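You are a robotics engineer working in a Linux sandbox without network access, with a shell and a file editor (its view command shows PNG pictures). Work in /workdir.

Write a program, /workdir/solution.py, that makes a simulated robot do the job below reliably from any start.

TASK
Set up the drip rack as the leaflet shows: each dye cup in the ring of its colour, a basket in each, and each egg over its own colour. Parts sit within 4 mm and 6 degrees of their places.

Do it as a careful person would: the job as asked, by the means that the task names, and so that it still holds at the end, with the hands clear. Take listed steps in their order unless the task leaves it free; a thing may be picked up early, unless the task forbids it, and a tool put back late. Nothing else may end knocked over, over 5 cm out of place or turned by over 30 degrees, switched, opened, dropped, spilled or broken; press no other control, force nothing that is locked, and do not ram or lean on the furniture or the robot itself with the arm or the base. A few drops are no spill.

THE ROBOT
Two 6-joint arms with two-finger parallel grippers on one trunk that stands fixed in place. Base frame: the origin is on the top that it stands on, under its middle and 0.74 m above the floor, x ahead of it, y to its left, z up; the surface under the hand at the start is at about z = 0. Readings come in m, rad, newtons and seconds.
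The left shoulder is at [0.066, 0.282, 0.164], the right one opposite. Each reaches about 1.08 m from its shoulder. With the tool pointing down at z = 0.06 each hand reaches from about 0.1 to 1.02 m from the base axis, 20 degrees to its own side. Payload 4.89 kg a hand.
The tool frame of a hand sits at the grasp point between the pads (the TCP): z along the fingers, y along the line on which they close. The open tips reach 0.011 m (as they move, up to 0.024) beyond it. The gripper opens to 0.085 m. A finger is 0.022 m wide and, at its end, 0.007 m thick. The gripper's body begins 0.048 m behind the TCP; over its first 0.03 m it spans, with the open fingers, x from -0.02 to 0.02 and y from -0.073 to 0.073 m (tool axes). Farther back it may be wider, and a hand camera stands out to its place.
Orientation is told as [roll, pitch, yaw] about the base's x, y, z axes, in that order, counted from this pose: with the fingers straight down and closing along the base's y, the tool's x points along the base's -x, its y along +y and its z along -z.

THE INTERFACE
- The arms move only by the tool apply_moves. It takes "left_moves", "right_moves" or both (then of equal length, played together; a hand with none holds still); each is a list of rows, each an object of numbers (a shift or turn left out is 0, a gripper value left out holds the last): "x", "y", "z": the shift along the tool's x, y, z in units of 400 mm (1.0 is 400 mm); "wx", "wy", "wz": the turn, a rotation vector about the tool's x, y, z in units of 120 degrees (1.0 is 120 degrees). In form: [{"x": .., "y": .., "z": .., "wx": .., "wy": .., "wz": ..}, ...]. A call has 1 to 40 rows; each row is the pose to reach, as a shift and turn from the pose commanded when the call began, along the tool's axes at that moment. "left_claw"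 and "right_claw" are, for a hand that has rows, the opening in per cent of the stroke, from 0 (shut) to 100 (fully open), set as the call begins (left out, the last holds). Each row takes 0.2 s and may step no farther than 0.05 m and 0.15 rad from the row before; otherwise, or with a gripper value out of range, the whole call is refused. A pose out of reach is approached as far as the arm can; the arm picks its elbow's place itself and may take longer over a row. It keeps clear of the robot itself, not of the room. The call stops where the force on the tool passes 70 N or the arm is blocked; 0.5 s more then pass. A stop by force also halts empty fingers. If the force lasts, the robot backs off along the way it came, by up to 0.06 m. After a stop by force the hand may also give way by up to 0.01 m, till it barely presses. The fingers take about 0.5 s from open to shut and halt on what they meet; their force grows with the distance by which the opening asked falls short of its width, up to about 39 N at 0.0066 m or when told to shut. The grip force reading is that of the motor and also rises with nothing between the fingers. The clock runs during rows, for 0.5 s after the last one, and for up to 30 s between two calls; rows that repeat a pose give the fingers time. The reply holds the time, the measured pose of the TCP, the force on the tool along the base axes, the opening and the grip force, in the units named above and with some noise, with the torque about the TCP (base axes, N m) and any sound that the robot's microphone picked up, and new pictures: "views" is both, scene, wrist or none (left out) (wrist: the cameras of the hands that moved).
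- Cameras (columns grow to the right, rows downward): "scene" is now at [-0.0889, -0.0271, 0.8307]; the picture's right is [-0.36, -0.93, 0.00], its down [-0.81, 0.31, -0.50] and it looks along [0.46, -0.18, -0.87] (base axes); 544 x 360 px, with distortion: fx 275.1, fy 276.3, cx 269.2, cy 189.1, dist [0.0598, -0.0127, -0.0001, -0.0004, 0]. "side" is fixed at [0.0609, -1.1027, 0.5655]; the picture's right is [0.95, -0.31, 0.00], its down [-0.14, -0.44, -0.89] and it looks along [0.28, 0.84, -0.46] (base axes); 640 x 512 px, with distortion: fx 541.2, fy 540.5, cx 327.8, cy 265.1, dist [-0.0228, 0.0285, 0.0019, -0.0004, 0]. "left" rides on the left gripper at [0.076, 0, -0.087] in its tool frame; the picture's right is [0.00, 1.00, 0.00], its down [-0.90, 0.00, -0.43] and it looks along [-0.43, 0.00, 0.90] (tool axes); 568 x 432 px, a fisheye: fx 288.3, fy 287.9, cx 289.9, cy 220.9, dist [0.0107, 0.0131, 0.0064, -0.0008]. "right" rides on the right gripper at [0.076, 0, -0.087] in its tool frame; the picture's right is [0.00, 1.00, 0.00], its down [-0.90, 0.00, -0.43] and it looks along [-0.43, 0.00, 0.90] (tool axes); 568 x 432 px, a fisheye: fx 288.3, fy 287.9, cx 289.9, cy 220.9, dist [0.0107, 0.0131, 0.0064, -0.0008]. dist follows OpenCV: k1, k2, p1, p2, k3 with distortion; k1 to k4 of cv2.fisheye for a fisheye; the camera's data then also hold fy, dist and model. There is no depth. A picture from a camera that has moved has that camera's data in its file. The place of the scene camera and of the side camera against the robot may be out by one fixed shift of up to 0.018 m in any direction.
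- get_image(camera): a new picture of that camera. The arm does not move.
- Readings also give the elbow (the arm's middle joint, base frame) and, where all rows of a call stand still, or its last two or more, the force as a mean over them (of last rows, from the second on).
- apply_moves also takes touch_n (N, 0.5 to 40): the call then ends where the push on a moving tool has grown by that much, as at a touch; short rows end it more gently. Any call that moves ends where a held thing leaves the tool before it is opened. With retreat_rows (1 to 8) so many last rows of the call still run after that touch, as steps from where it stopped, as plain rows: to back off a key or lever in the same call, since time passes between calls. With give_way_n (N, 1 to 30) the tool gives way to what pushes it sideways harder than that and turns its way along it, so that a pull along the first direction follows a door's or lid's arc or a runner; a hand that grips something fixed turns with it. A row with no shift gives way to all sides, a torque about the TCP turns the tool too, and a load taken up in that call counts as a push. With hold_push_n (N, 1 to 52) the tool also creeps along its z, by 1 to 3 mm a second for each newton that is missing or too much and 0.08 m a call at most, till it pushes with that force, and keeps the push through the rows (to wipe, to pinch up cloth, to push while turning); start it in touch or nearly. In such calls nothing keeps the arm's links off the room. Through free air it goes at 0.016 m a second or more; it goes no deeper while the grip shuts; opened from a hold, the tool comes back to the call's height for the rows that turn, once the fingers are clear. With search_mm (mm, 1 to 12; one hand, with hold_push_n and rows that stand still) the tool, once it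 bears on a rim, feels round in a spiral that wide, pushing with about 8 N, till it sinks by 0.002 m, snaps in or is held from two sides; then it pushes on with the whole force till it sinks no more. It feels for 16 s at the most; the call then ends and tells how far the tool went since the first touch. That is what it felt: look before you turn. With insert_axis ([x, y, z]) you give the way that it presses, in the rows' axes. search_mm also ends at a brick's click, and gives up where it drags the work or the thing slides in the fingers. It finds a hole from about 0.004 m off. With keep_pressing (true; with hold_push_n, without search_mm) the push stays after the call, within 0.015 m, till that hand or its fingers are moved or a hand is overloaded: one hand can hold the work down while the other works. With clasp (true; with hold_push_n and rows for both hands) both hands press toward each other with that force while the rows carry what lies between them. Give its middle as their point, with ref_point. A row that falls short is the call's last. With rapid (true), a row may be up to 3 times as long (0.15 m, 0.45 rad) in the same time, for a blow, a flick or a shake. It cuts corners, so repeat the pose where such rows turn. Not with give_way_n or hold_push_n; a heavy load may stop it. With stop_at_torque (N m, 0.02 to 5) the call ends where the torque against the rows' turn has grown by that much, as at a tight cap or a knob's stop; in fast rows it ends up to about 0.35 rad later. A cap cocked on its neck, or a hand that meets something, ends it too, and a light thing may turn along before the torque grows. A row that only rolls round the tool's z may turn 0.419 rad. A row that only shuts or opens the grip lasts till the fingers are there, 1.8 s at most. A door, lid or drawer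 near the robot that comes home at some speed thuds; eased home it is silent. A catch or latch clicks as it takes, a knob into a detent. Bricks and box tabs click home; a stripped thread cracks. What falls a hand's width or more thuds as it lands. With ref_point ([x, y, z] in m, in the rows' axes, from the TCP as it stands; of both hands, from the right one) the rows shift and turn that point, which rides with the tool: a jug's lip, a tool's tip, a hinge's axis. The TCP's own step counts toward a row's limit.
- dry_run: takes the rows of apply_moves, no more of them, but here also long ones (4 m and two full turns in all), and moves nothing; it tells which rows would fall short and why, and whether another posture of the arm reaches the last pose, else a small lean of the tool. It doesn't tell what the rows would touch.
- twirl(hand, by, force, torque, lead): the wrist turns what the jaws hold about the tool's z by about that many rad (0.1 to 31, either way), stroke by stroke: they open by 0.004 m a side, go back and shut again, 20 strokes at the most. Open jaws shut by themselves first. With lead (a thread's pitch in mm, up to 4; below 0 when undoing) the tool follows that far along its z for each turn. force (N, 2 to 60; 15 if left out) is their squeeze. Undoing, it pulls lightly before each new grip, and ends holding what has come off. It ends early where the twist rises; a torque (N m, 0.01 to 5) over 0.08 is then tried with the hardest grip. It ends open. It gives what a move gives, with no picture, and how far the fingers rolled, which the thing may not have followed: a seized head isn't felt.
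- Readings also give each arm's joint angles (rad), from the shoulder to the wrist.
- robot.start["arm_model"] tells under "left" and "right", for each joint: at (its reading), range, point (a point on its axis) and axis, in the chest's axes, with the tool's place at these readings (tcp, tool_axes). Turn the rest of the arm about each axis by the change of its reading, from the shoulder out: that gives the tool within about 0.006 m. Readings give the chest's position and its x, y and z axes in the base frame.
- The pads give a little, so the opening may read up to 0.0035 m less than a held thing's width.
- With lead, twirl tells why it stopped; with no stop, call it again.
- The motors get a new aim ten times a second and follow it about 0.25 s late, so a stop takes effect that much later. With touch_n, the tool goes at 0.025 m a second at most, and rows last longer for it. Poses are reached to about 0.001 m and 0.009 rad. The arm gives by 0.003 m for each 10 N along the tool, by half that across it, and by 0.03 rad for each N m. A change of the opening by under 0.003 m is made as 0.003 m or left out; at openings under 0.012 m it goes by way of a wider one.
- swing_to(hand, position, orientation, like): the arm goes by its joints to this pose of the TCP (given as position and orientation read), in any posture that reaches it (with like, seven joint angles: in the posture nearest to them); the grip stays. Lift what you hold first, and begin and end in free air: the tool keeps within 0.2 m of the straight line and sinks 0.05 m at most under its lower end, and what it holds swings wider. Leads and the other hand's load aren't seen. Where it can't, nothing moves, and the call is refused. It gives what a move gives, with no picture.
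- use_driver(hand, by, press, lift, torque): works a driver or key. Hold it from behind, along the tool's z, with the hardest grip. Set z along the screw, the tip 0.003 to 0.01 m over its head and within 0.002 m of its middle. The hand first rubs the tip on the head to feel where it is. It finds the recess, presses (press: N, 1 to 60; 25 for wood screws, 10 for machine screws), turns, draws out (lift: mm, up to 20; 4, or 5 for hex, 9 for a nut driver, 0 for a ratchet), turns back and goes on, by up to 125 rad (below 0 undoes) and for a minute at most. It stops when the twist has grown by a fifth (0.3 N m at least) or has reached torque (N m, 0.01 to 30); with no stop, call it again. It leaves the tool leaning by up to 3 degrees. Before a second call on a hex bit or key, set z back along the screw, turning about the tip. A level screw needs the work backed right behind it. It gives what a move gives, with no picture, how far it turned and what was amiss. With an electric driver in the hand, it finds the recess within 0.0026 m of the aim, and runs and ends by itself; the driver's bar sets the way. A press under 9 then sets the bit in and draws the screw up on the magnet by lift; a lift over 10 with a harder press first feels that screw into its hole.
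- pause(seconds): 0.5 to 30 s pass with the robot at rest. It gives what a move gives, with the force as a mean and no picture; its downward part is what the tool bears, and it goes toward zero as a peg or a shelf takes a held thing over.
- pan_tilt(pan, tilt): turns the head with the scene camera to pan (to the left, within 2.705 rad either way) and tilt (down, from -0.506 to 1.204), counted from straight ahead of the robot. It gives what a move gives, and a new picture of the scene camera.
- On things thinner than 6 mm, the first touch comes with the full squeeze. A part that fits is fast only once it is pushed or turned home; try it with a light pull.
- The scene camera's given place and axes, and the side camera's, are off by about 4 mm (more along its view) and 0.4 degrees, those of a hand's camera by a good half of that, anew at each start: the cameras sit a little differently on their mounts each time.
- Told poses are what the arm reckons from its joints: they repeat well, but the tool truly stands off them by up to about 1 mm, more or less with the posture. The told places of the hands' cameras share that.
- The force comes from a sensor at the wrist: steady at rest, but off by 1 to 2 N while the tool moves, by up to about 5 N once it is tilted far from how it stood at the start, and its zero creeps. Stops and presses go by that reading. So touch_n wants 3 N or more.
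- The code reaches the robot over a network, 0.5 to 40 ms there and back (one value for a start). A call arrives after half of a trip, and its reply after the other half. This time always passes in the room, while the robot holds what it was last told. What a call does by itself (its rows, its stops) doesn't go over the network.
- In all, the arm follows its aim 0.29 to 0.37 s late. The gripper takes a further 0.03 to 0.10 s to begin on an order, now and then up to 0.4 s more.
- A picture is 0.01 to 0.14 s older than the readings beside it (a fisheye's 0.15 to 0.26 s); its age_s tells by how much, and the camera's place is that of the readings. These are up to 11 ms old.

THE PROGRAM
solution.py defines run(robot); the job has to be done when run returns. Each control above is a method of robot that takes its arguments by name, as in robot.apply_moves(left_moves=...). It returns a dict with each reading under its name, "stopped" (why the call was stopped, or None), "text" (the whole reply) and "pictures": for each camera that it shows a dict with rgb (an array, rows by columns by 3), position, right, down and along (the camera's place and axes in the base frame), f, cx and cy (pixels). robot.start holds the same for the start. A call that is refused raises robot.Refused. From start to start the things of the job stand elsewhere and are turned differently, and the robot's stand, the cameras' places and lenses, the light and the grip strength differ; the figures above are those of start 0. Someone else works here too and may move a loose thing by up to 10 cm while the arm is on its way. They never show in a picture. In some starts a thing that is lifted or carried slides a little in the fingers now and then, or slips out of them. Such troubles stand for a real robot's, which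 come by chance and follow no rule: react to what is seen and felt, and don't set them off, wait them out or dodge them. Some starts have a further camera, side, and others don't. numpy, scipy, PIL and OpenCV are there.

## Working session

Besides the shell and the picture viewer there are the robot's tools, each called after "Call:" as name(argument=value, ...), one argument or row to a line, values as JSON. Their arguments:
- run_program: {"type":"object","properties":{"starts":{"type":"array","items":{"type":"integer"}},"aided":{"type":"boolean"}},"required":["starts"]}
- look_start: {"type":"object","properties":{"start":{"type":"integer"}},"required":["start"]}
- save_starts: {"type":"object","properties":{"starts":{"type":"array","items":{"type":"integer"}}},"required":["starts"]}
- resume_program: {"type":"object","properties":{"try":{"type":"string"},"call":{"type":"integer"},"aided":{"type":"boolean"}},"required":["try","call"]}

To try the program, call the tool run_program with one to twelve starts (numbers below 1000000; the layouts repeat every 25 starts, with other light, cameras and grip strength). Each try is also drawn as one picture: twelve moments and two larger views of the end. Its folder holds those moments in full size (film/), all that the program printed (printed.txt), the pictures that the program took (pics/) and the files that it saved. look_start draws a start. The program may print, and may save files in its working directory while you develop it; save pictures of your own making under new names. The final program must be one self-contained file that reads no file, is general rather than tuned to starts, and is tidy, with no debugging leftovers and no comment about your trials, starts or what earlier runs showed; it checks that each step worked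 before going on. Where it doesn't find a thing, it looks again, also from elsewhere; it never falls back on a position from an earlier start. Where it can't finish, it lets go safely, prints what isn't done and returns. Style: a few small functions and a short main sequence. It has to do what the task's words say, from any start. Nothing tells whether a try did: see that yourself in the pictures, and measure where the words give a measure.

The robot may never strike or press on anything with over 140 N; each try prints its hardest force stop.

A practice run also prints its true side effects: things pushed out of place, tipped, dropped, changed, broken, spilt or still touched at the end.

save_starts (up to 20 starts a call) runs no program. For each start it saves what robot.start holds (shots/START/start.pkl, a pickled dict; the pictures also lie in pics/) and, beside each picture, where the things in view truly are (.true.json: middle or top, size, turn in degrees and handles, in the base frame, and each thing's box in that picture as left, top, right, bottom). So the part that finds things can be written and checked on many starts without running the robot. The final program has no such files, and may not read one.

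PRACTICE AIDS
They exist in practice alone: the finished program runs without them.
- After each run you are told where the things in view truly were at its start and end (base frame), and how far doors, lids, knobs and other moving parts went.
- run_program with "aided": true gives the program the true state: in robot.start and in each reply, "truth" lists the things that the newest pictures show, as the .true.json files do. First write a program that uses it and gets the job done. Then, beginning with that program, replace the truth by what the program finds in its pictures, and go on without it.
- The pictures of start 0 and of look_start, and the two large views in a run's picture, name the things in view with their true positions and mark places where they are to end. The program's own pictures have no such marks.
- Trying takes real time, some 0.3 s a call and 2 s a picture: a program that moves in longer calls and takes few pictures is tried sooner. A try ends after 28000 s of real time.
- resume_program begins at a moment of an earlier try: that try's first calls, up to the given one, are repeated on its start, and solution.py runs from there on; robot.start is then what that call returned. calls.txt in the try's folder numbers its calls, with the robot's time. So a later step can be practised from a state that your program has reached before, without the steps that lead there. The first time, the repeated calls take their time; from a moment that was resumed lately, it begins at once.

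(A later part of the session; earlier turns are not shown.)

View /workdir/tmp/g0.png

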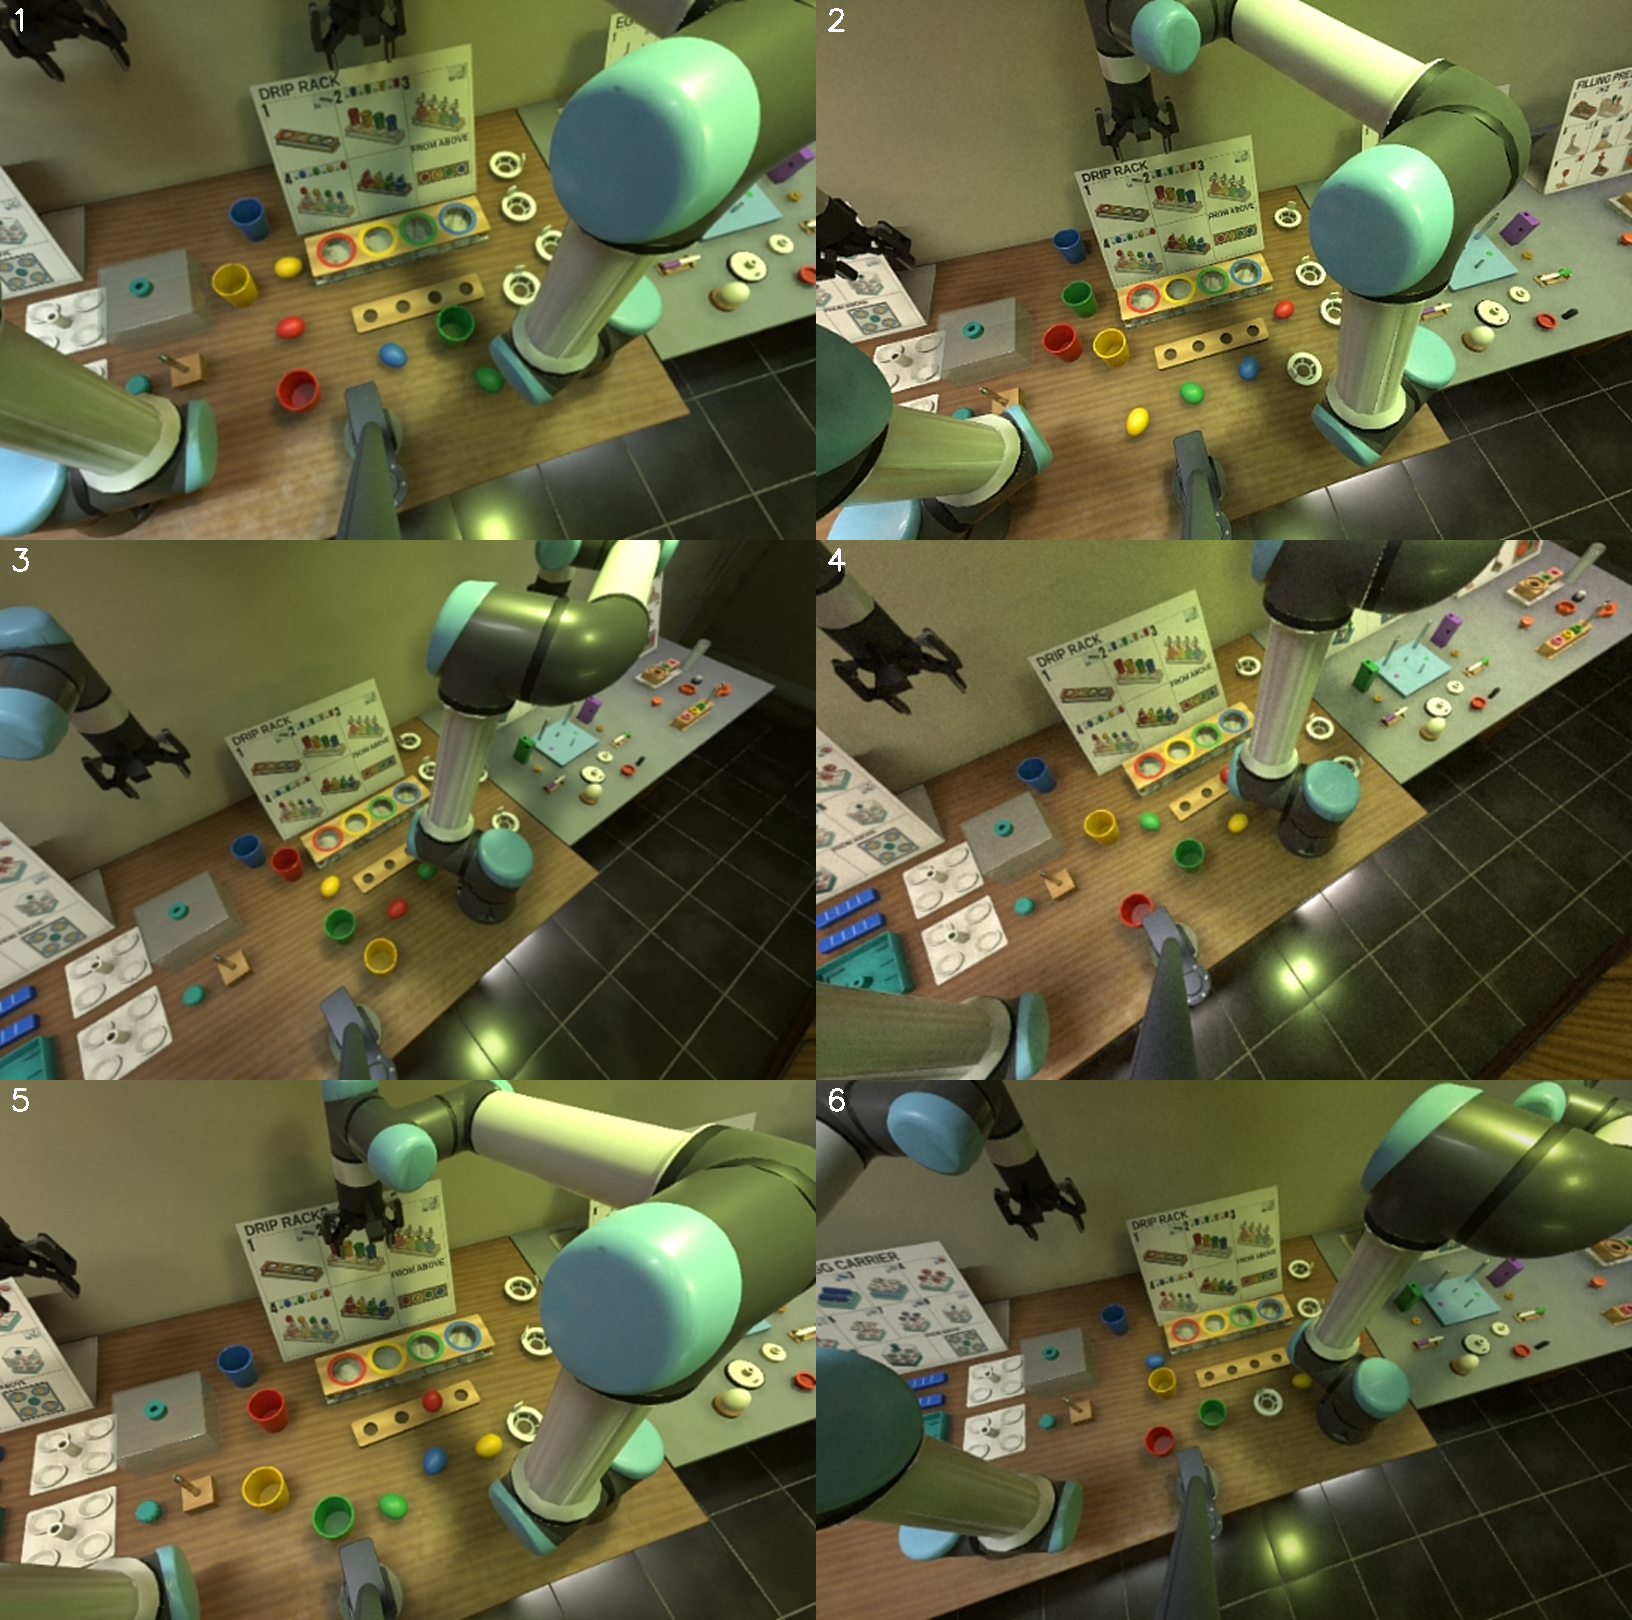

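View /workdir/tmp/g1.png

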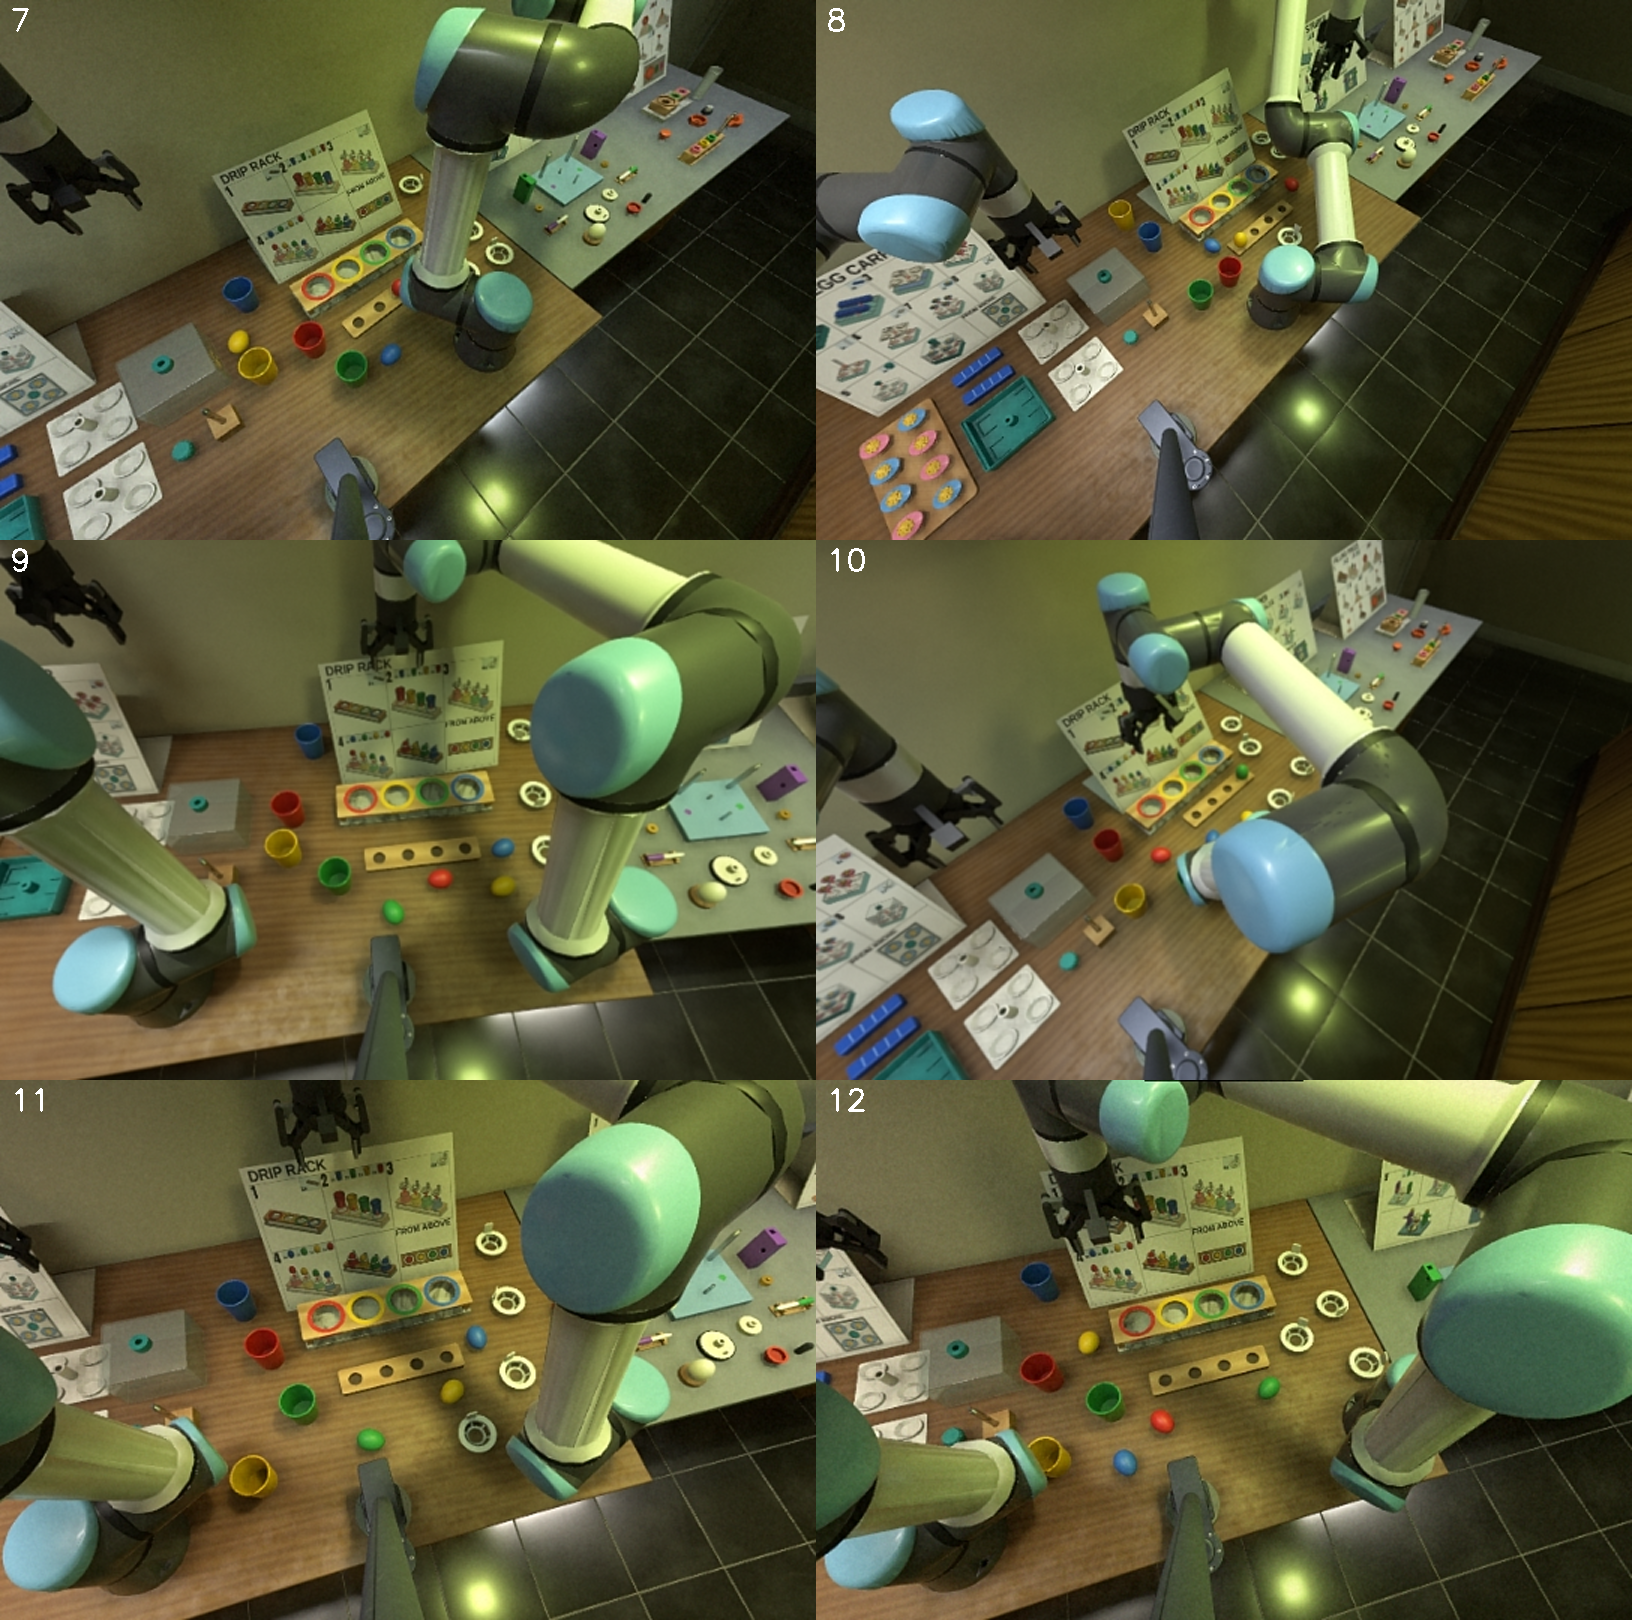

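Call:
save_starts(
  starts=[20,21,22,23,24,25,26,27,28,29,30,31,32,33,34,35,36,37,38,39],
)

```text
shots/20: start.pkl, pics/000_scene.true.json, pics/000_right.true.json, pics/000_left.true.json, pics/000_side.true.json
shots/21: start.pkl, pics/000_scene.true.json, pics/000_right.true.json, pics/000_left.true.json, pics/000_side.true.json
shots/22: start.pkl, pics/000_scene.true.json, pics/000_right.true.json, pics/000_left.true.json, pics/000_side.true.json
shots/23: start.pkl, pics/000_scene.true.json, pics/000_right.true.json, pics/000_left.true.json, pics/000_side.true.json
shots/24: start.pkl, pics/000_scene.true.json, pics/000_right.true.json, pics/000_left.true.json, pics/000_side.true.json
shots/25: start.pkl, pics/000_scene.true.json, pics/000_right.true.json, pics/000_left.true.json, pics/000_side.true.json
shots/26: start.pkl, pics/000_scene.true.json, pics/000_right.true.json, pics/000_left.true.json, pics/000_side.true.json
shots/27: start.pkl, pics/000_scene.true.json, pics/000_right.true.json, pics/000_left.true.json, pics/000_side.true.json
shots/28: start.pkl, pics/000_scene.true.json, pics/000_right.true.json, pics/000_left.true.json, pics/000_side.true.json
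shots/29: start.pkl, pics/000_scene.true.json, pics/000_right.true.json, pics/000_left.true.json, pics/000_side.true.json
shots/30: start.pkl, pics/000_scene.true.json, pics/000_right.true.json, pics/000_left.true.json, pics/000_side.true.json
shots/31: start.pkl, pics/000_scene.true.json, pics/000_right.true.json, pics/000_left.true.json, pics/000_side.true.json
shots/32: start.pkl, pics/000_scene.true.json, pics/000_right.true.json, pics/000_left.true.json, pics/000_side.true.json
shots/33: start.pkl, pics/000_scene.true.json, pics/000_right.true.json, pics/000_left.true.json, pics/000_side.true.json
shots/34: start.pkl, pics/000_scene.true.json, pics/000_right.true.json, pics/000_left.true.json, pics/000_side.true.json
shots/35: start.pkl, pics/000_scene.true.json, pics/000_right.true.json, pics/000_left.true.json, pics/000_side.true.json
shots/36: start.pkl, pics/000_scene.true.json, pics/000_right.true.json, pics/000_left.true.json, pics/000_side.true.json
shots/37: start.pkl, pics/000_scene.true.json, pics/000_right.true.json, pics/000_left.true.json, pics/000_side.true.json
shots/38: start.pkl, pics/000_scene.true.json, pics/000_right.true.json, pics/000_left.true.json, pics/000_side.true.json
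shots/39: start.pkl, pics/000_scene.true.json, pics/000_right.true.json, pics/000_left.true.json, pics/000_side.true.json
```

```bash
cd /workdir; cat > truth.py <<'E'
import json,glob,pickle,numpy as np
def truth(i):
    th={}
    for f in glob.glob(f'/workdir/shots/{i}/pics/*.true.json'):
        for t in json.load(open(f))['things']:
            th[(t['name'],tuple(t['centre']))]=t
    return list(th.values())
E
python3 -c "
from truth import *
import collections
c=collections.Counter()
for i in range(27):
    T=truth(i)
    s=pickle.load(open(f'shots/{i}/start.pkl','rb'))
    print('==',i,s['left_position'],s['left_orientation'],s['right_position'],s['right_orientation'],list(s['pictures']))
    print('  '+'; '.join(f\"{t['name'].replace('dye ','').replace('drip ','')} {t['centre']} y{t['yaw']:.0f} t{t['tilt']}\" for t in sorted(T,key=lambda t:t['name'].split()[-1]) if t['name'] in ('drip rack','leaflet','egg holder')))
    for t in T: c[(t['name'],tuple(t['size']),t['tilt'],tuple(t['foot_top_z']))]+=1
for k,v in sorted(c.items()): print(k,v)
"
python3 -c "import matplotlib; print(matplotlib.__version__)"; pip list 2>/dev/null
```

```text
== 0 [0.667, 0.3143, 0.3015] [0.0, 0.0, 0.002] [0.5123, -0.2284, 0.3167] [0.002, -0.002, 0.0] ['scene', 'right', 'left', 'side']
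  egg holder [0.272, -0.205, 0.007] y-90 t0; leaflet [0.591, -0.244, 0.133] y-88 t0; rack [0.417, -0.205, 0.025] y-90 t0
== 1 [0.597, 0.2562, 0.3529] [0.0, 0.002, 0.0] [0.5413, -0.1467, 0.3252] [0.0, 0.0, 0.0] ['scene', 'right', 'left', 'side']
  leaflet [0.549, -0.161, 0.133] y-91 t0; rack [0.367, -0.155, 0.025] y-90 t0
== 2 [0.4929, 0.4627, 0.25] [0.0, 0.0, 0.002] [0.5582, -0.0533, 0.3486] [0.0, -0.002, 0.0] ['scene', 'right', 'left', 'side']
  leaflet [0.595, -0.111, 0.133] y-88 t0
== 3 [0.5571, 0.0663, 0.3053] [0.004, -0.002, -0.003] [0.4266, -0.8485, 0.3441] [0.0, 0.0, 0.0] ['scene', 'right', 'left', 'side']
  leaflet [0.585, -1.02, 0.133] y-90 t0
== 4 [0.5482, 0.1186, 0.3341] [0.0, -0.001, -0.002] [0.4756, -0.7977, 0.3176] [0.002, 0.0, 0.0] ['scene', 'right', 'left', 'side']
  leaflet [0.586, -1.02, 0.133] y-90 t0
== 5 [0.5213, 0.3434, 0.3124] [-0.002, 0.0, 0.004] [0.5366, -0.1642, 0.2529] [0.0, 0.0, -0.002] ['scene', 'right', 'left', 'side']
  leaflet [0.608, -0.156, 0.133] y-89 t0; rack [0.417, -0.205, 0.025] y-90 t0
== 6 [0.5419, 0.1457, 0.3419] [0.0, 0.0, 0.0] [0.4096, -0.8153, 0.2718] [0.0, -0.003, -0.002] ['scene', 'right', 'left', 'side']
  leaflet [0.586, -0.92, 0.133] y-90 t0
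== 7 [0.554, 0.0862, 0.3559] [0.002, 0.0, 0.0] [0.4495, -0.8305, 0.2952] [0.0, 0.002, 0.0] ['scene', 'right', 'left', 'side']
  leaflet [0.585, -1.02, 0.133] y-90 t0
== 8 [0.3837, -0.0609, 0.2967] [0.0, 0.0, 0.0] [0.3582, -0.919, 0.2995] [0.002, -0.004, -0.002] ['scene', 'right', 'left', 'side']
  
== 9 [0.6373, 0.4832, 0.3444] [0.0, -0.002, 0.0] [0.601, -0.086, 0.2748] [0.0, 0.002, 0.0] ['scene', 'right', 'left', 'side']
  leaflet [0.592, -0.13, 0.133] y-86 t0; leaflet [0.621, 0.745, 0.133] y-90 t0; rack [0.417, -0.105, 0.025] y-90 t0
== 10 [0.3881, -0.016, 0.3497] [0.0, 0.0, 0.0] [0.383, -0.4101, 0.299] [0.0, 0.0, 0.0] ['scene', 'right', 'left', 'side']
  leaflet [0.589, -0.526, 0.133] y-89 t0; rack [0.417, -0.505, 0.025] y-90 t0
== 11 [0.4887, 0.4997, 0.2622] [0.0, 0.0, 0.0] [0.5589, -0.0508, 0.3188] [0.0, 0.0, -0.002] ['scene', 'right', 'left', 'side']
  leaflet [0.578, -0.094, 0.133] y-90 t0; leaflet [0.621, 0.745, 0.133] y-90 t0
== 12 [0.4789, 0.4354, 0.289] [0.0, 0.0, 0.0] [0.3884, 0.0224, 0.3307] [0.0, 0.0, -0.002] ['scene', 'right', 'left', 'side']
  rack [0.417, -0.105, 0.025] y-90 t0
== 13 [0.4652, -0.0918, 0.3317] [0.002, 0.0, -0.002] [0.2352, -0.6351, 0.2992] [0.0, 0.0, 0.0] ['scene', 'right', 'left', 'side']
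  egg holder [0.272, -0.605, 0.007] y-90 t0; rack [0.417, -0.605, 0.025] y-90 t0
== 14 [0.4865, 0.2788, 0.2637] [0.0, 0.002, 0.0] [0.5411, -0.1485, 0.3386] [0.0, 0.0, 0.0] ['scene', 'right', 'left', 'side']
  leaflet [0.613, -0.201, 0.133] y-90 t0
== 15 [0.4471, 0.4662, 0.2556] [-0.002, -0.001, -0.002] [0.4731, -0.0404, 0.3586] [-0.002, 0.002, -0.002] ['scene', 'right', 'left', 'side']
  
== 16 [0.5885, 0.4661, 0.3041] [0.0, 0.0, 0.0] [0.4743, -0.0064, 0.2634] [0.0, 0.0, 0.0] ['scene', 'right', 'left', 'side']
  egg holder [0.272, -0.105, 0.007] y-90 t0; leaflet [0.594, -0.118, 0.133] y-89 t0; rack [0.417, -0.105, 0.025] y-90 t0
== 17 [0.5619, 0.4366, 0.2517] [0.0, 0.0, -0.002] [0.4733, -0.0374, 0.2982] [0.0, -0.002, 0.002] ['scene', 'right', 'left', 'side']
  leaflet [0.601, -0.167, 0.133] y-91 t0; rack [0.417, -0.105, 0.025] y-90 t0
== 18 [0.5611, -0.0098, 0.3072] [0.0, 0.0, 0.0] [0.2075, -0.9161, 0.342] [0.002, 0.002, -0.002] ['scene', 'right', 'left', 'side']
  
== 19 [0.4711, 0.5496, 0.3323] [0.0, 0.0, 0.0] [0.4738, -0.0231, 0.3475] [0.0, 0.0, -0.002] ['scene', 'right', 'left', 'side']
  leaflet [0.604, -0.105, 0.133] y-91 t0; rack [0.417, -0.105, 0.025] y-90 t0
== 20 [0.5591, 0.042, 0.352] [0.0, 0.0, -0.002] [0.4659, -0.4396, 0.2808] [0.0, 0.0, 0.0] ['scene', 'right', 'left', 'side']
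  egg holder [0.317, -0.306, 0.007] y-93 t0; leaflet [0.597, -0.247, 0.133] y-94 t0; rack [0.417, -0.305, 0.025] y-90 t0
== 21 [0.6006, 0.2839, 0.3486] [0.0, 0.0, 0.0] [0.5396, -0.153, 0.2911] [0.002, 0.0, 0.0] ['scene', 'right', 'left', 'side']
  egg holder [0.307, -0.153, 0.007] y-92 t0; leaflet [0.594, -0.15, 0.133] y-91 t0; rack [0.417, -0.155, 0.025] y-90 t0
== 22 [0.5359, 0.5119, 0.2955] [0.0, 0.0, 0.0] [0.5592, -0.0458, 0.3402] [0.0, -0.001, 0.0] ['scene', 'right', 'left', 'side']
  leaflet [0.59, -0.101, 0.133] y-93 t0; leaflet [0.621, 0.745, 0.133] y-90 t0
== 23 [0.3833, -0.0631, 0.3461] [0.0, 0.0, -0.002] [0.3457, -0.8439, 0.3307] [0.0, 0.0, 0.0] ['scene', 'right', 'left', 'side']
  rack [0.417, -0.705, 0.025] y-90 t0
== 24 [0.5481, 0.4018, 0.2868] [0.0, 0.002, 0.0] [0.4748, -0.0102, 0.2989] [0.0, 0.0, 0.0] ['scene', 'right', 'left', 'side']
  leaflet [0.566, -0.105, 0.133] y-90 t0; rack [0.367, -0.105, 0.025] y-90 t0
== 25 [0.5774, 0.3593, 0.2806] [0.0, 0.0, 0.0] [0.3871, -0.6722, 0.3895] [0.0, 0.0, 0.0] ['scene', 'right', 'left', 'side']
  leaflet [0.621, 0.645, 0.133] y-90 t0
== 26 [0.5, 0.2545, 0.2907] [0.0, 0.0, 0.0] [0.5327, -0.1762, 0.3333] [0.0, 0.0, 0.0] ['scene', 'right', 'left', 'side']
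  leaflet [0.549, -0.161, 0.133] y-91 t0; rack [0.367, -0.155, 0.025] y-90 t0
('blue dye cup', (0.068, 0.068, 0.075), 0, (0.0, 0.075)) 27
('blue egg', (0.043, 0.043, 0.055), 0, (0.007, 0.063)) 2
('blue egg', (0.043, 0.043, 0.055), 90, (0.0, 0.043)) 25
('carrying knob', (0.038, 0.038, 0.033), 0, (0.0, 0.033)) 2
('clear cover', (0.158, 0.142, 0.107), 0, (0.0, 0.107)) 26
('drip basket', (0.075, 0.073, 0.051), 0, (0.0, 0.051)) 108
('drip rack', (0.38, 0.096, 0.05), 0, (0.0, 0.05)) 15
('egg holder', (0.27, 0.056, 0.014), 0, (0.0, 0.014)) 5
('egg tray', (0.142, 0.126, 0.042), 0, (0.0, 0.042)) 13
('green dye cup', (0.068, 0.068, 0.075), 0, (0.0, 0.075)) 27
('green egg', (0.043, 0.043, 0.055), 0, (0.007, 0.063)) 3
('green egg', (0.043, 0.043, 0.055), 90, (0.0, 0.043)) 24
('green pen holder', (0.024, 0.048, 0.084), 0, (0.0, 0.084)) 6
('leaflet', (0.42, 0.193, 0.265), 0, (0.0, 0.265)) 24
('pen rest', (0.08, 0.028, 0.018), 0, (0.0, 0.018)) 1
('purple felt pen', (0.09, 0.014, 0.014), 0, (0.011, 0.025)) 1
('red dye cup', (0.068, 0.068, 0.075), 0, (0.0, 0.075)) 27
('red egg', (0.043, 0.043, 0.055), 0, (0.007, 0.063)) 6
('red egg', (0.043, 0.043, 0.055), 90, (0.0, 0.043)) 21
('steel post', (0.012, 0.012, 0.123), 0, (0.004, 0.127)) 8
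('striper base', (0.19, 0.152, 0.117), 0, (0.0, 0.117)) 1
('thumb nut', (0.024, 0.024, 0.015), 0, (0.0, 0.015)) 4
('wooden block', (0.05, 0.05, 0.034), 0, (0.0, 0.034)) 1
('yellow dye cup', (0.068, 0.068, 0.075), 0, (0.0, 0.075)) 27
('yellow egg', (0.043, 0.043, 0.055), 0, (0.007, 0.063)) 2
('yellow egg', (0.043, 0.043, 0.055), 90, (0.0, 0.043)) 25Traceback (most recent call last):
  File "<string>", line 1, in <module>
    import matplotlib; print(matplotlib.__version__)
    ^^^^^^^^^^^^^^^^^
ModuleNotFoundError: No module named 'matplotlib'
```

```bash
cd /workdir; cat > plotlay.py <<'E'
from truth import *
import cv2
COL={'red':(0,0,255),'green':(0,170,0),'blue':(255,80,0),'yellow':(0,200,220)}
S=330
def P(x,y): return (int((0.45-y)*S),int((0.8-x)*S))
def rect(im,c,sz,yaw,col):
    a=np.radians(yaw);u=np.array([np.cos(a),np.sin(a)]);v=np.array([-u[1],u[0]])
    pts=[P(*(np.array(c[:2])+i*sz[0]/2*u+j*sz[1]/2*v)) for i,j in((1,1),(1,-1),(-1,-1),(-1,1))]
    cv2.polylines(im,[np.array(pts)],True,col,1)
ims=[]
for i in range(25):
    T=truth(i)+(truth(i+25) if i<15 else [])
    im=np.full((int(0.9*S),int(1.6*S),3),255,np.uint8)
    cv2.putText(im,str(i),(5,20),0,0.7,(0,0,0),2)
    for y in(0.42,-0.42): cv2.circle(im,P(0.06,y),int(0.075*S),(0,0,0),2)
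    cv2.circle(im,P(0,0),4,(0,0,0),-1)
    cov=[t for t in T if t['name']=='clear cover']
    if cov:
        c=cov[0]['centre'];rect(im,[c[0]+0.005,c[1]-0.485],[0.38,0.096],-90,(0,100,160))
    for t in T:
        n=t['name'];c=t['centre']
        col=COL.get(n.split()[0],(120,120,120))
        if 'cup' in n: cv2.circle(im,P(*c[:2]),int(0.034*S),col,2)
        elif n=='drip basket':
            cv2.circle(im,P(*c[:2]),int(0.037*S),(0,0,0),1)
            a=np.radians(t['yaw']);cv2.line(im,P(*c[:2]),P(c[0]+0.037*np.cos(a),c[1]+0.037*np.sin(a)),(0,0,0),1)
        elif n.endswith(' egg'): cv2.circle(im,P(*c[:2]),int(0.022*S),col,-1 if t['tilt'] else 1)
        else: rect(im,c,t['size'],t['yaw'],(120,120,120))
    cv2.rectangle(im,(0,0),(im.shape[1]-1,im.shape[0]-1),(0,0,0))
    ims.append(im)
ims+= [ims[0]*0]*2
cv2.imwrite('tmp/lay1.png',np.vstack([np.hstack(ims[k*3:k*3+3]) for k in range(5)]))
cv2.imwrite('tmp/lay2.png',np.vstack([np.hstack(ims[k*3:k*3+3]) for k in range(5,9)]))
E
python3 plotlay.py
```

```text
(no output)
```

View /workdir/tmp/lay1.png

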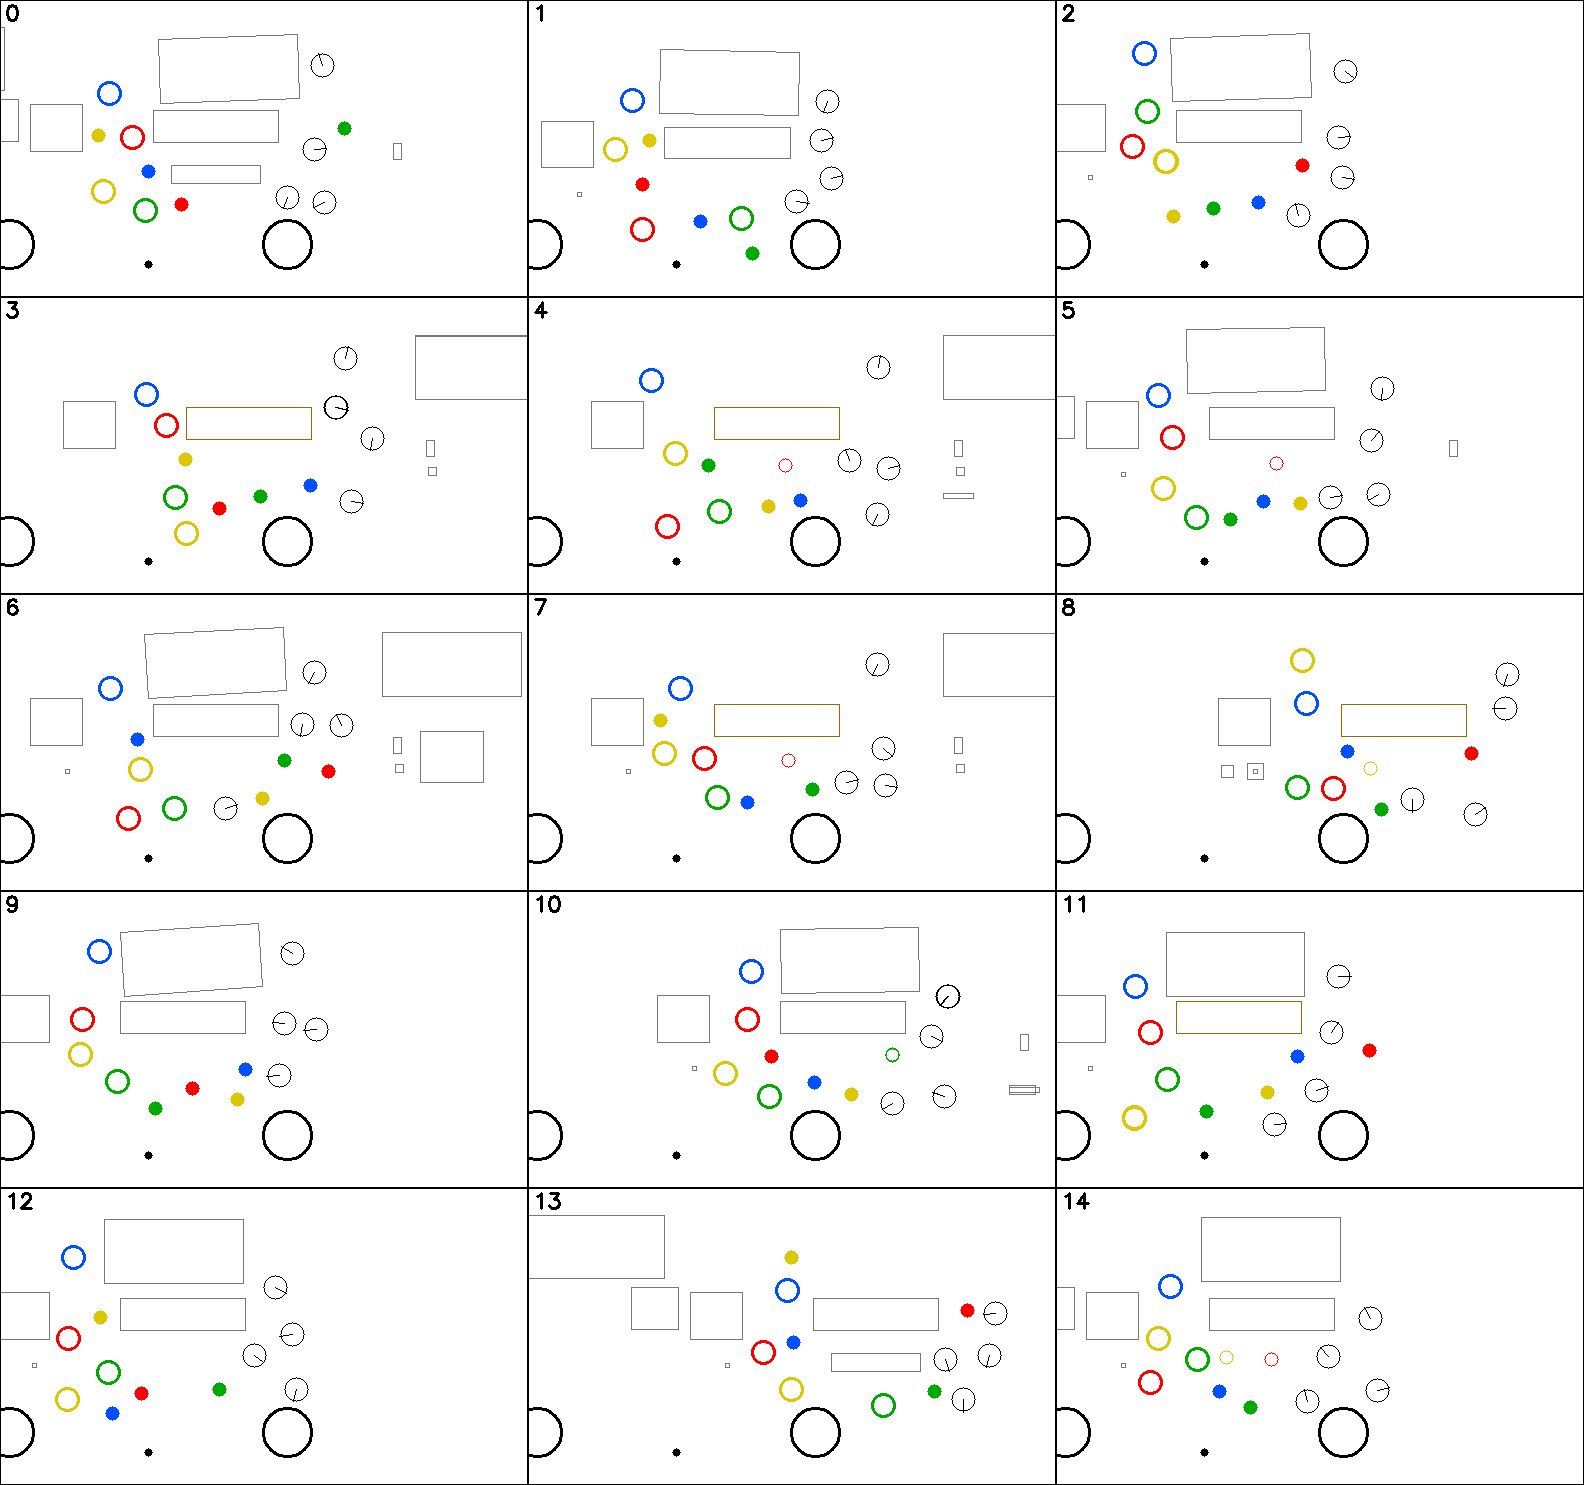

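View /workdir/tmp/lay2.png

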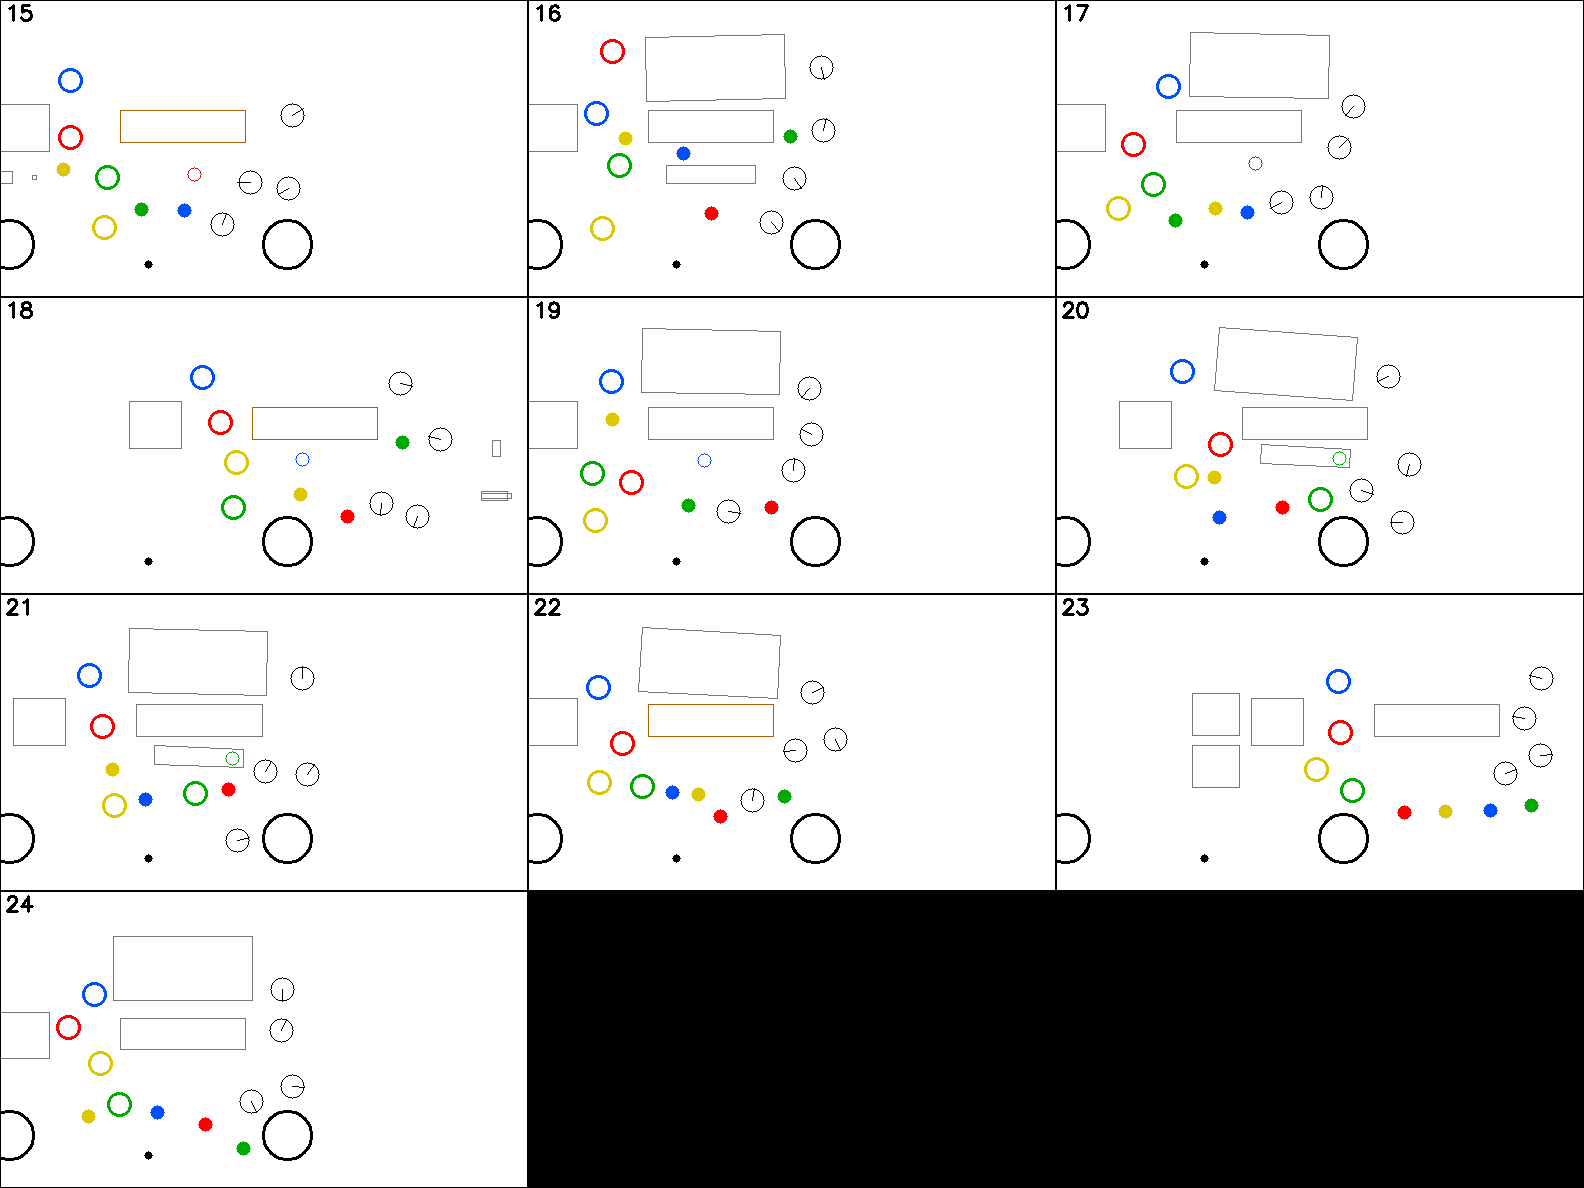

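```bash
cd /workdir; cat > base0.py <<'E'
import numpy as np, pickle
from scipy.spatial.transform import Rotation as Rot
R0=np.diag([-1.,1,-1])
def rpy2R(o): return Rot.from_euler('xyz',o).as_matrix()@R0
def R2rpy(R): return Rot.from_matrix(R@R0).as_euler('xyz')
class Bot:
    def __init__(s,robot):
        s.r=robot; s.last=robot.start
        s.cmd={h:s.meas(h) for h in('left','right')}
    def meas(s,h): return np.array(s.last[h+'_position']),rpy2R(s.last[h+'_orientation'])
    def rows(s,h,p,R,step=0.04,ang=0.13):
        p0,Rs=s.cmd[h]
        d=Rs.T@(np.array(p)-p0); w=Rot.from_matrix(Rs.T@R).as_rotvec()
        n=int(max(1,np.ceil(np.linalg.norm(d)/step),np.ceil(np.linalg.norm(w)/ang)))
        return [dict(zip(('x','y','z','wx','wy','wz'),map(float,np.r_[d/0.4,w/np.radians(120)]*(k+1)/n))) for k in range(n)]
    def go(s,h,p,R,step=0.04,ang=0.13,claw=None,hold=1,**kw):
        rows=s.rows(h,p,R,step,ang); rows+= [rows[-1]]*hold
        if claw is not None: kw[h+'_claw']=claw
        s.last=s.r.apply_moves(**{h+'_moves':rows},**kw)
        s.cmd[h]=(np.array(p,float),R)
        pm,Rm=s.meas(h)
        e=pm-p; ew=Rot.from_matrix(Rm@R.T).as_rotvec()
        print('go',h,np.round(p,4),'err',np.round(e*1e3,1),np.round(np.degrees(ew),2),s.last['stopped'],'t',s.last['time'],'gap',s.last[h+'_finger_gap'],s.last[h+'_grip_force'],'F',s.last[h+'_wrist_force'])
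        if s.last['stopped'] or np.linalg.norm(e)>0.005: s.cmd[h]=(pm,Rm); print(s.last['text'])
        return s.last
E
cat > solution.py <<'E'
import sys,os
sys.path.insert(0,'/workdir')
from base0 import *
def run(robot):
    print(os.getcwd(), os.cpu_count())
    b=Bot(robot)
    d=np.radians
    b.go('right',[0.45,-0.24,0.33],rpy2R([0,0,0]))
    for p,o in [([0.47,-0.24,0.22],[0,d(-25),0]),([0.52,-0.37,0.21],[0,d(-30),0]),([0.48,-0.24,0.12],[0,d(-30),0]),([0.48,-0.37,0.12],[0,d(-30),0]),([0.48,-0.12,0.12],[0,d(-30),0]),([0.44,-0.24,0.12],[0,0,0]),
                ([0.36,-0.5,0.15],[0,0,0]),([0.37,-0.5,0.07],[0,0,0]),([0.32,-0.5,0.09],[0,d(-35),0]),([0.41,-0.594,0.12],[0,d(25),0]),([0.41,-0.594,0.06],[0,d(25),0]),([0.41,-0.594,0.2],[0,0,0]),([0.38,0.05,0.2],[0,0,0]),([0.38,0.05,0.12],[0,0,0])]:
        r=b.go('right',p,rpy2R(o),views='wrist')
    print(r['text'])
    print(robot.dry_run(right_moves=b.rows('right',[0.163,0.009,0.06],rpy2R([0,0,0]),0.1))['text'])
    print(robot.dry_run(right_moves=b.rows('right',[0.202,-0.422,0.05],rpy2R([0,0,0]),0.03)))
E
```

```text
(no output)
```

Call:
run_program(
  starts=[0],
  aided=true,
)

```text
start 0: the program ran to its end; ended at 28 s after 17 calls; force stops 0; side effects: none; picture: runs/003_start0/film.png
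truly, at the start (base frame, m): red dye cup middle [0.383, 0.049, 0.038], turned -63.0 degrees; drip basket middle [0.202, -0.422, 0.026], turned 161.0 degrees; red egg middle [0.179, -0.1, 0.021], turned 49.0 degrees; yellow dye cup middle [0.221, 0.135, 0.038], turned -82.0 degrees; drip basket middle [0.185, -0.534, 0.026], turned 110.0 degrees; yellow egg middle [0.39, 0.151, 0.021], turned 105.0 degrees; green dye cup middle [0.163, 0.009, 0.038], turned -145.0 degrees; drip basket middle [0.347, -0.502, 0.026], turned -87.0 degrees; green egg middle [0.41, -0.594, 0.021], turned 156.0 degrees; blue dye cup middle [0.518, 0.119, 0.038], turned -169.0 degrees; drip basket middle [0.602, -0.527, 0.026], turned 21.0 degrees; blue egg middle [0.28, 0.0, 0.021], turned 79.0 degrees; leaflet middle [0.591, -0.244, 0.133], turned -88.0 degrees; drip rack middle [0.417, -0.205, 0.025], turned -90.0 degrees; clear cover middle [0.412, 0.28, 0.054], turned -90.0 degrees; egg holder middle [0.272, -0.205, 0.007], turned -90.0 degrees
truly, at the end (base frame, m): red dye cup middle [0.383, 0.049, 0.038], turned -63.0 degrees; drip basket middle [0.202, -0.422, 0.026], turned 161.0 degrees; red egg middle [0.179, -0.1, 0.021], turned 49.0 degrees; yellow dye cup middle [0.221, 0.135, 0.038], turned -82.0 degrees; drip basket middle [0.185, -0.534, 0.026], turned 110.0 degrees; yellow egg middle [0.39, 0.151, 0.021], turned 105.0 degrees; green dye cup middle [0.163, 0.009, 0.038], turned -145.0 degrees; drip basket middle [0.347, -0.502, 0.026], turned -87.0 degrees; green egg middle [0.41, -0.594, 0.021], turned 156.0 degrees; blue dye cup middle [0.518, 0.119, 0.038], turned -169.0 degrees; drip basket middle [0.602, -0.527, 0.026], turned 21.0 degrees; blue egg middle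 [0.28, 0.0, 0.021], turned 79.0 degrees; steel post middle [0.262, 0.245, 0.066], turned -90.0 degrees; clear cover middle [0.412, 0.28, 0.054], turned -90.0 degrees; wooden block middle [0.262, 0.245, 0.017], turned -90.0 degrees; drip rack middle [0.417, -0.205, 0.025], turned -90.0 degrees
7 (row 13: the arm would meet the robot's body; short by 0.017 m and 0.0 rad; no clear posture reaches the last pose from here; it does with the tool turned by [-0.367, 0.367, 0.0] rad about the base axes)", 'truth': [{'name': 'red dye cup', 'centre': [0.383, 0.049, 0.038], 'size': [0.068, 0.068, 0.075], 'yaw': -63.0, 'tilt': 0, 'foot_top_z': [0.0, 0.075]}, {'name': 'drip basket', 'centre': [0.202, -0.422, 0.026], 'size': [0.075, 0.073, 0.051], 'yaw': 161.0, 'tilt': 0, 'foot_top_z': [0.0, 0.051]}, {'name': 'red egg', 'centre': [0.179, -0.1, 0.021], 'size': [0.043, 0.043, 0.055], 'yaw': 49.0, 'tilt': 90, 'foot_top_z': [0.0, 0.043]}, {'name': 'yellow dye cup', 'centre': [0.221, 0.135, 0.038], 'size': [0.068, 0.068, 0.075], 'yaw': -82.0, 'tilt': 0, 'foot_top_z': [0.0, 0.075]}, {'name': 'drip basket', 'centre': [0.185, -0.534, 0.026], 'size': [0.075, 0.073, 0.051], 'yaw': 110.0, 'tilt': 0, 'foot_top_z': [0.0, 0.051]}, {'name': 'yellow egg', 'centre': [0.39, 0.151, 0.021], 'size': [0.043, 0.043, 0.055], 'yaw': 105.0, 'tilt': 90, 'foot_top_z': [0.0, 0.043]}, {'name': 'green dye cup', 'centre': [0.163, 0.009, 0.038], 'size': [0.068, 0.068, 0.075], 'yaw': -145.0, 'tilt': 0, 'foot_top_z': [0.0, 0.075]}, {'name': 'drip basket', 'centre': [0.347, -0.502, 0.026], 'size': [0.075, 0.073, 0.051], 'yaw': -87.0, 'tilt': 0, 'foot_top_z': [0.0, 0.051]}, {'name': 'green egg', 'centre': [0.41, -0.594, 0.021], 'size': [0.043, 0.043, 0.055], 'yaw': 156.0, 'tilt': 90, 'foot_top_z': [0.0, 0.043]}, {'name':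 'blue dye cup', 'centre': [0.518, 0.119, 0.038], 'size': [0.068, 0.068, 0.075], 'yaw': -169.0, 'tilt': 0, 'foot_top_z': [0.0, 0.075]}, {'name': 'drip basket', 'centre': [0.602, -0.527, 0.026], 'size': [0.075, 0.073, 0.051], 'yaw': 21.0, 'tilt': 0, 'foot_top_z': [0.0, 0.051]}, {'name': 'blue egg', 'centre': [0.28, 0.0, 0.021], 'size': [0.043, 0.043, 0.055], 'yaw': 79.0, 'tilt': 90, 'foot_top_z': [0.0, 0.043]}, {'name': 'steel post', 'centre': [0.262, 0.245, 0.066], 'size': [0.012, 0.012, 0.123], 'yaw': -90.0, 'tilt': 0, 'foot_top_z': [0.004, 0.127]}, {'name': 'clear cover', 'centre': [0.412, 0.28, 0.054], 'size': [0.158, 0.142, 0.107], 'yaw': -90.0, 'tilt': 0, 'foot_top_z': [0.0, 0.107]}, {'name': 'wooden block', 'centre': [0.262, 0.245, 0.017], 'size': [0.05, 0.05, 0.034], 'yaw': -90.0, 'tilt': 0, 'foot_top_z': [0.0, 0.034]}, {'name': 'drip rack', 'centre': [0.417, -0.205, 0.025], 'size': [0.38, 0.096, 0.05], 'yaw': -90.0, 'tilt': 0, 'foot_top_z': [0.0, 0.05]}], 'pictures': {}}
```

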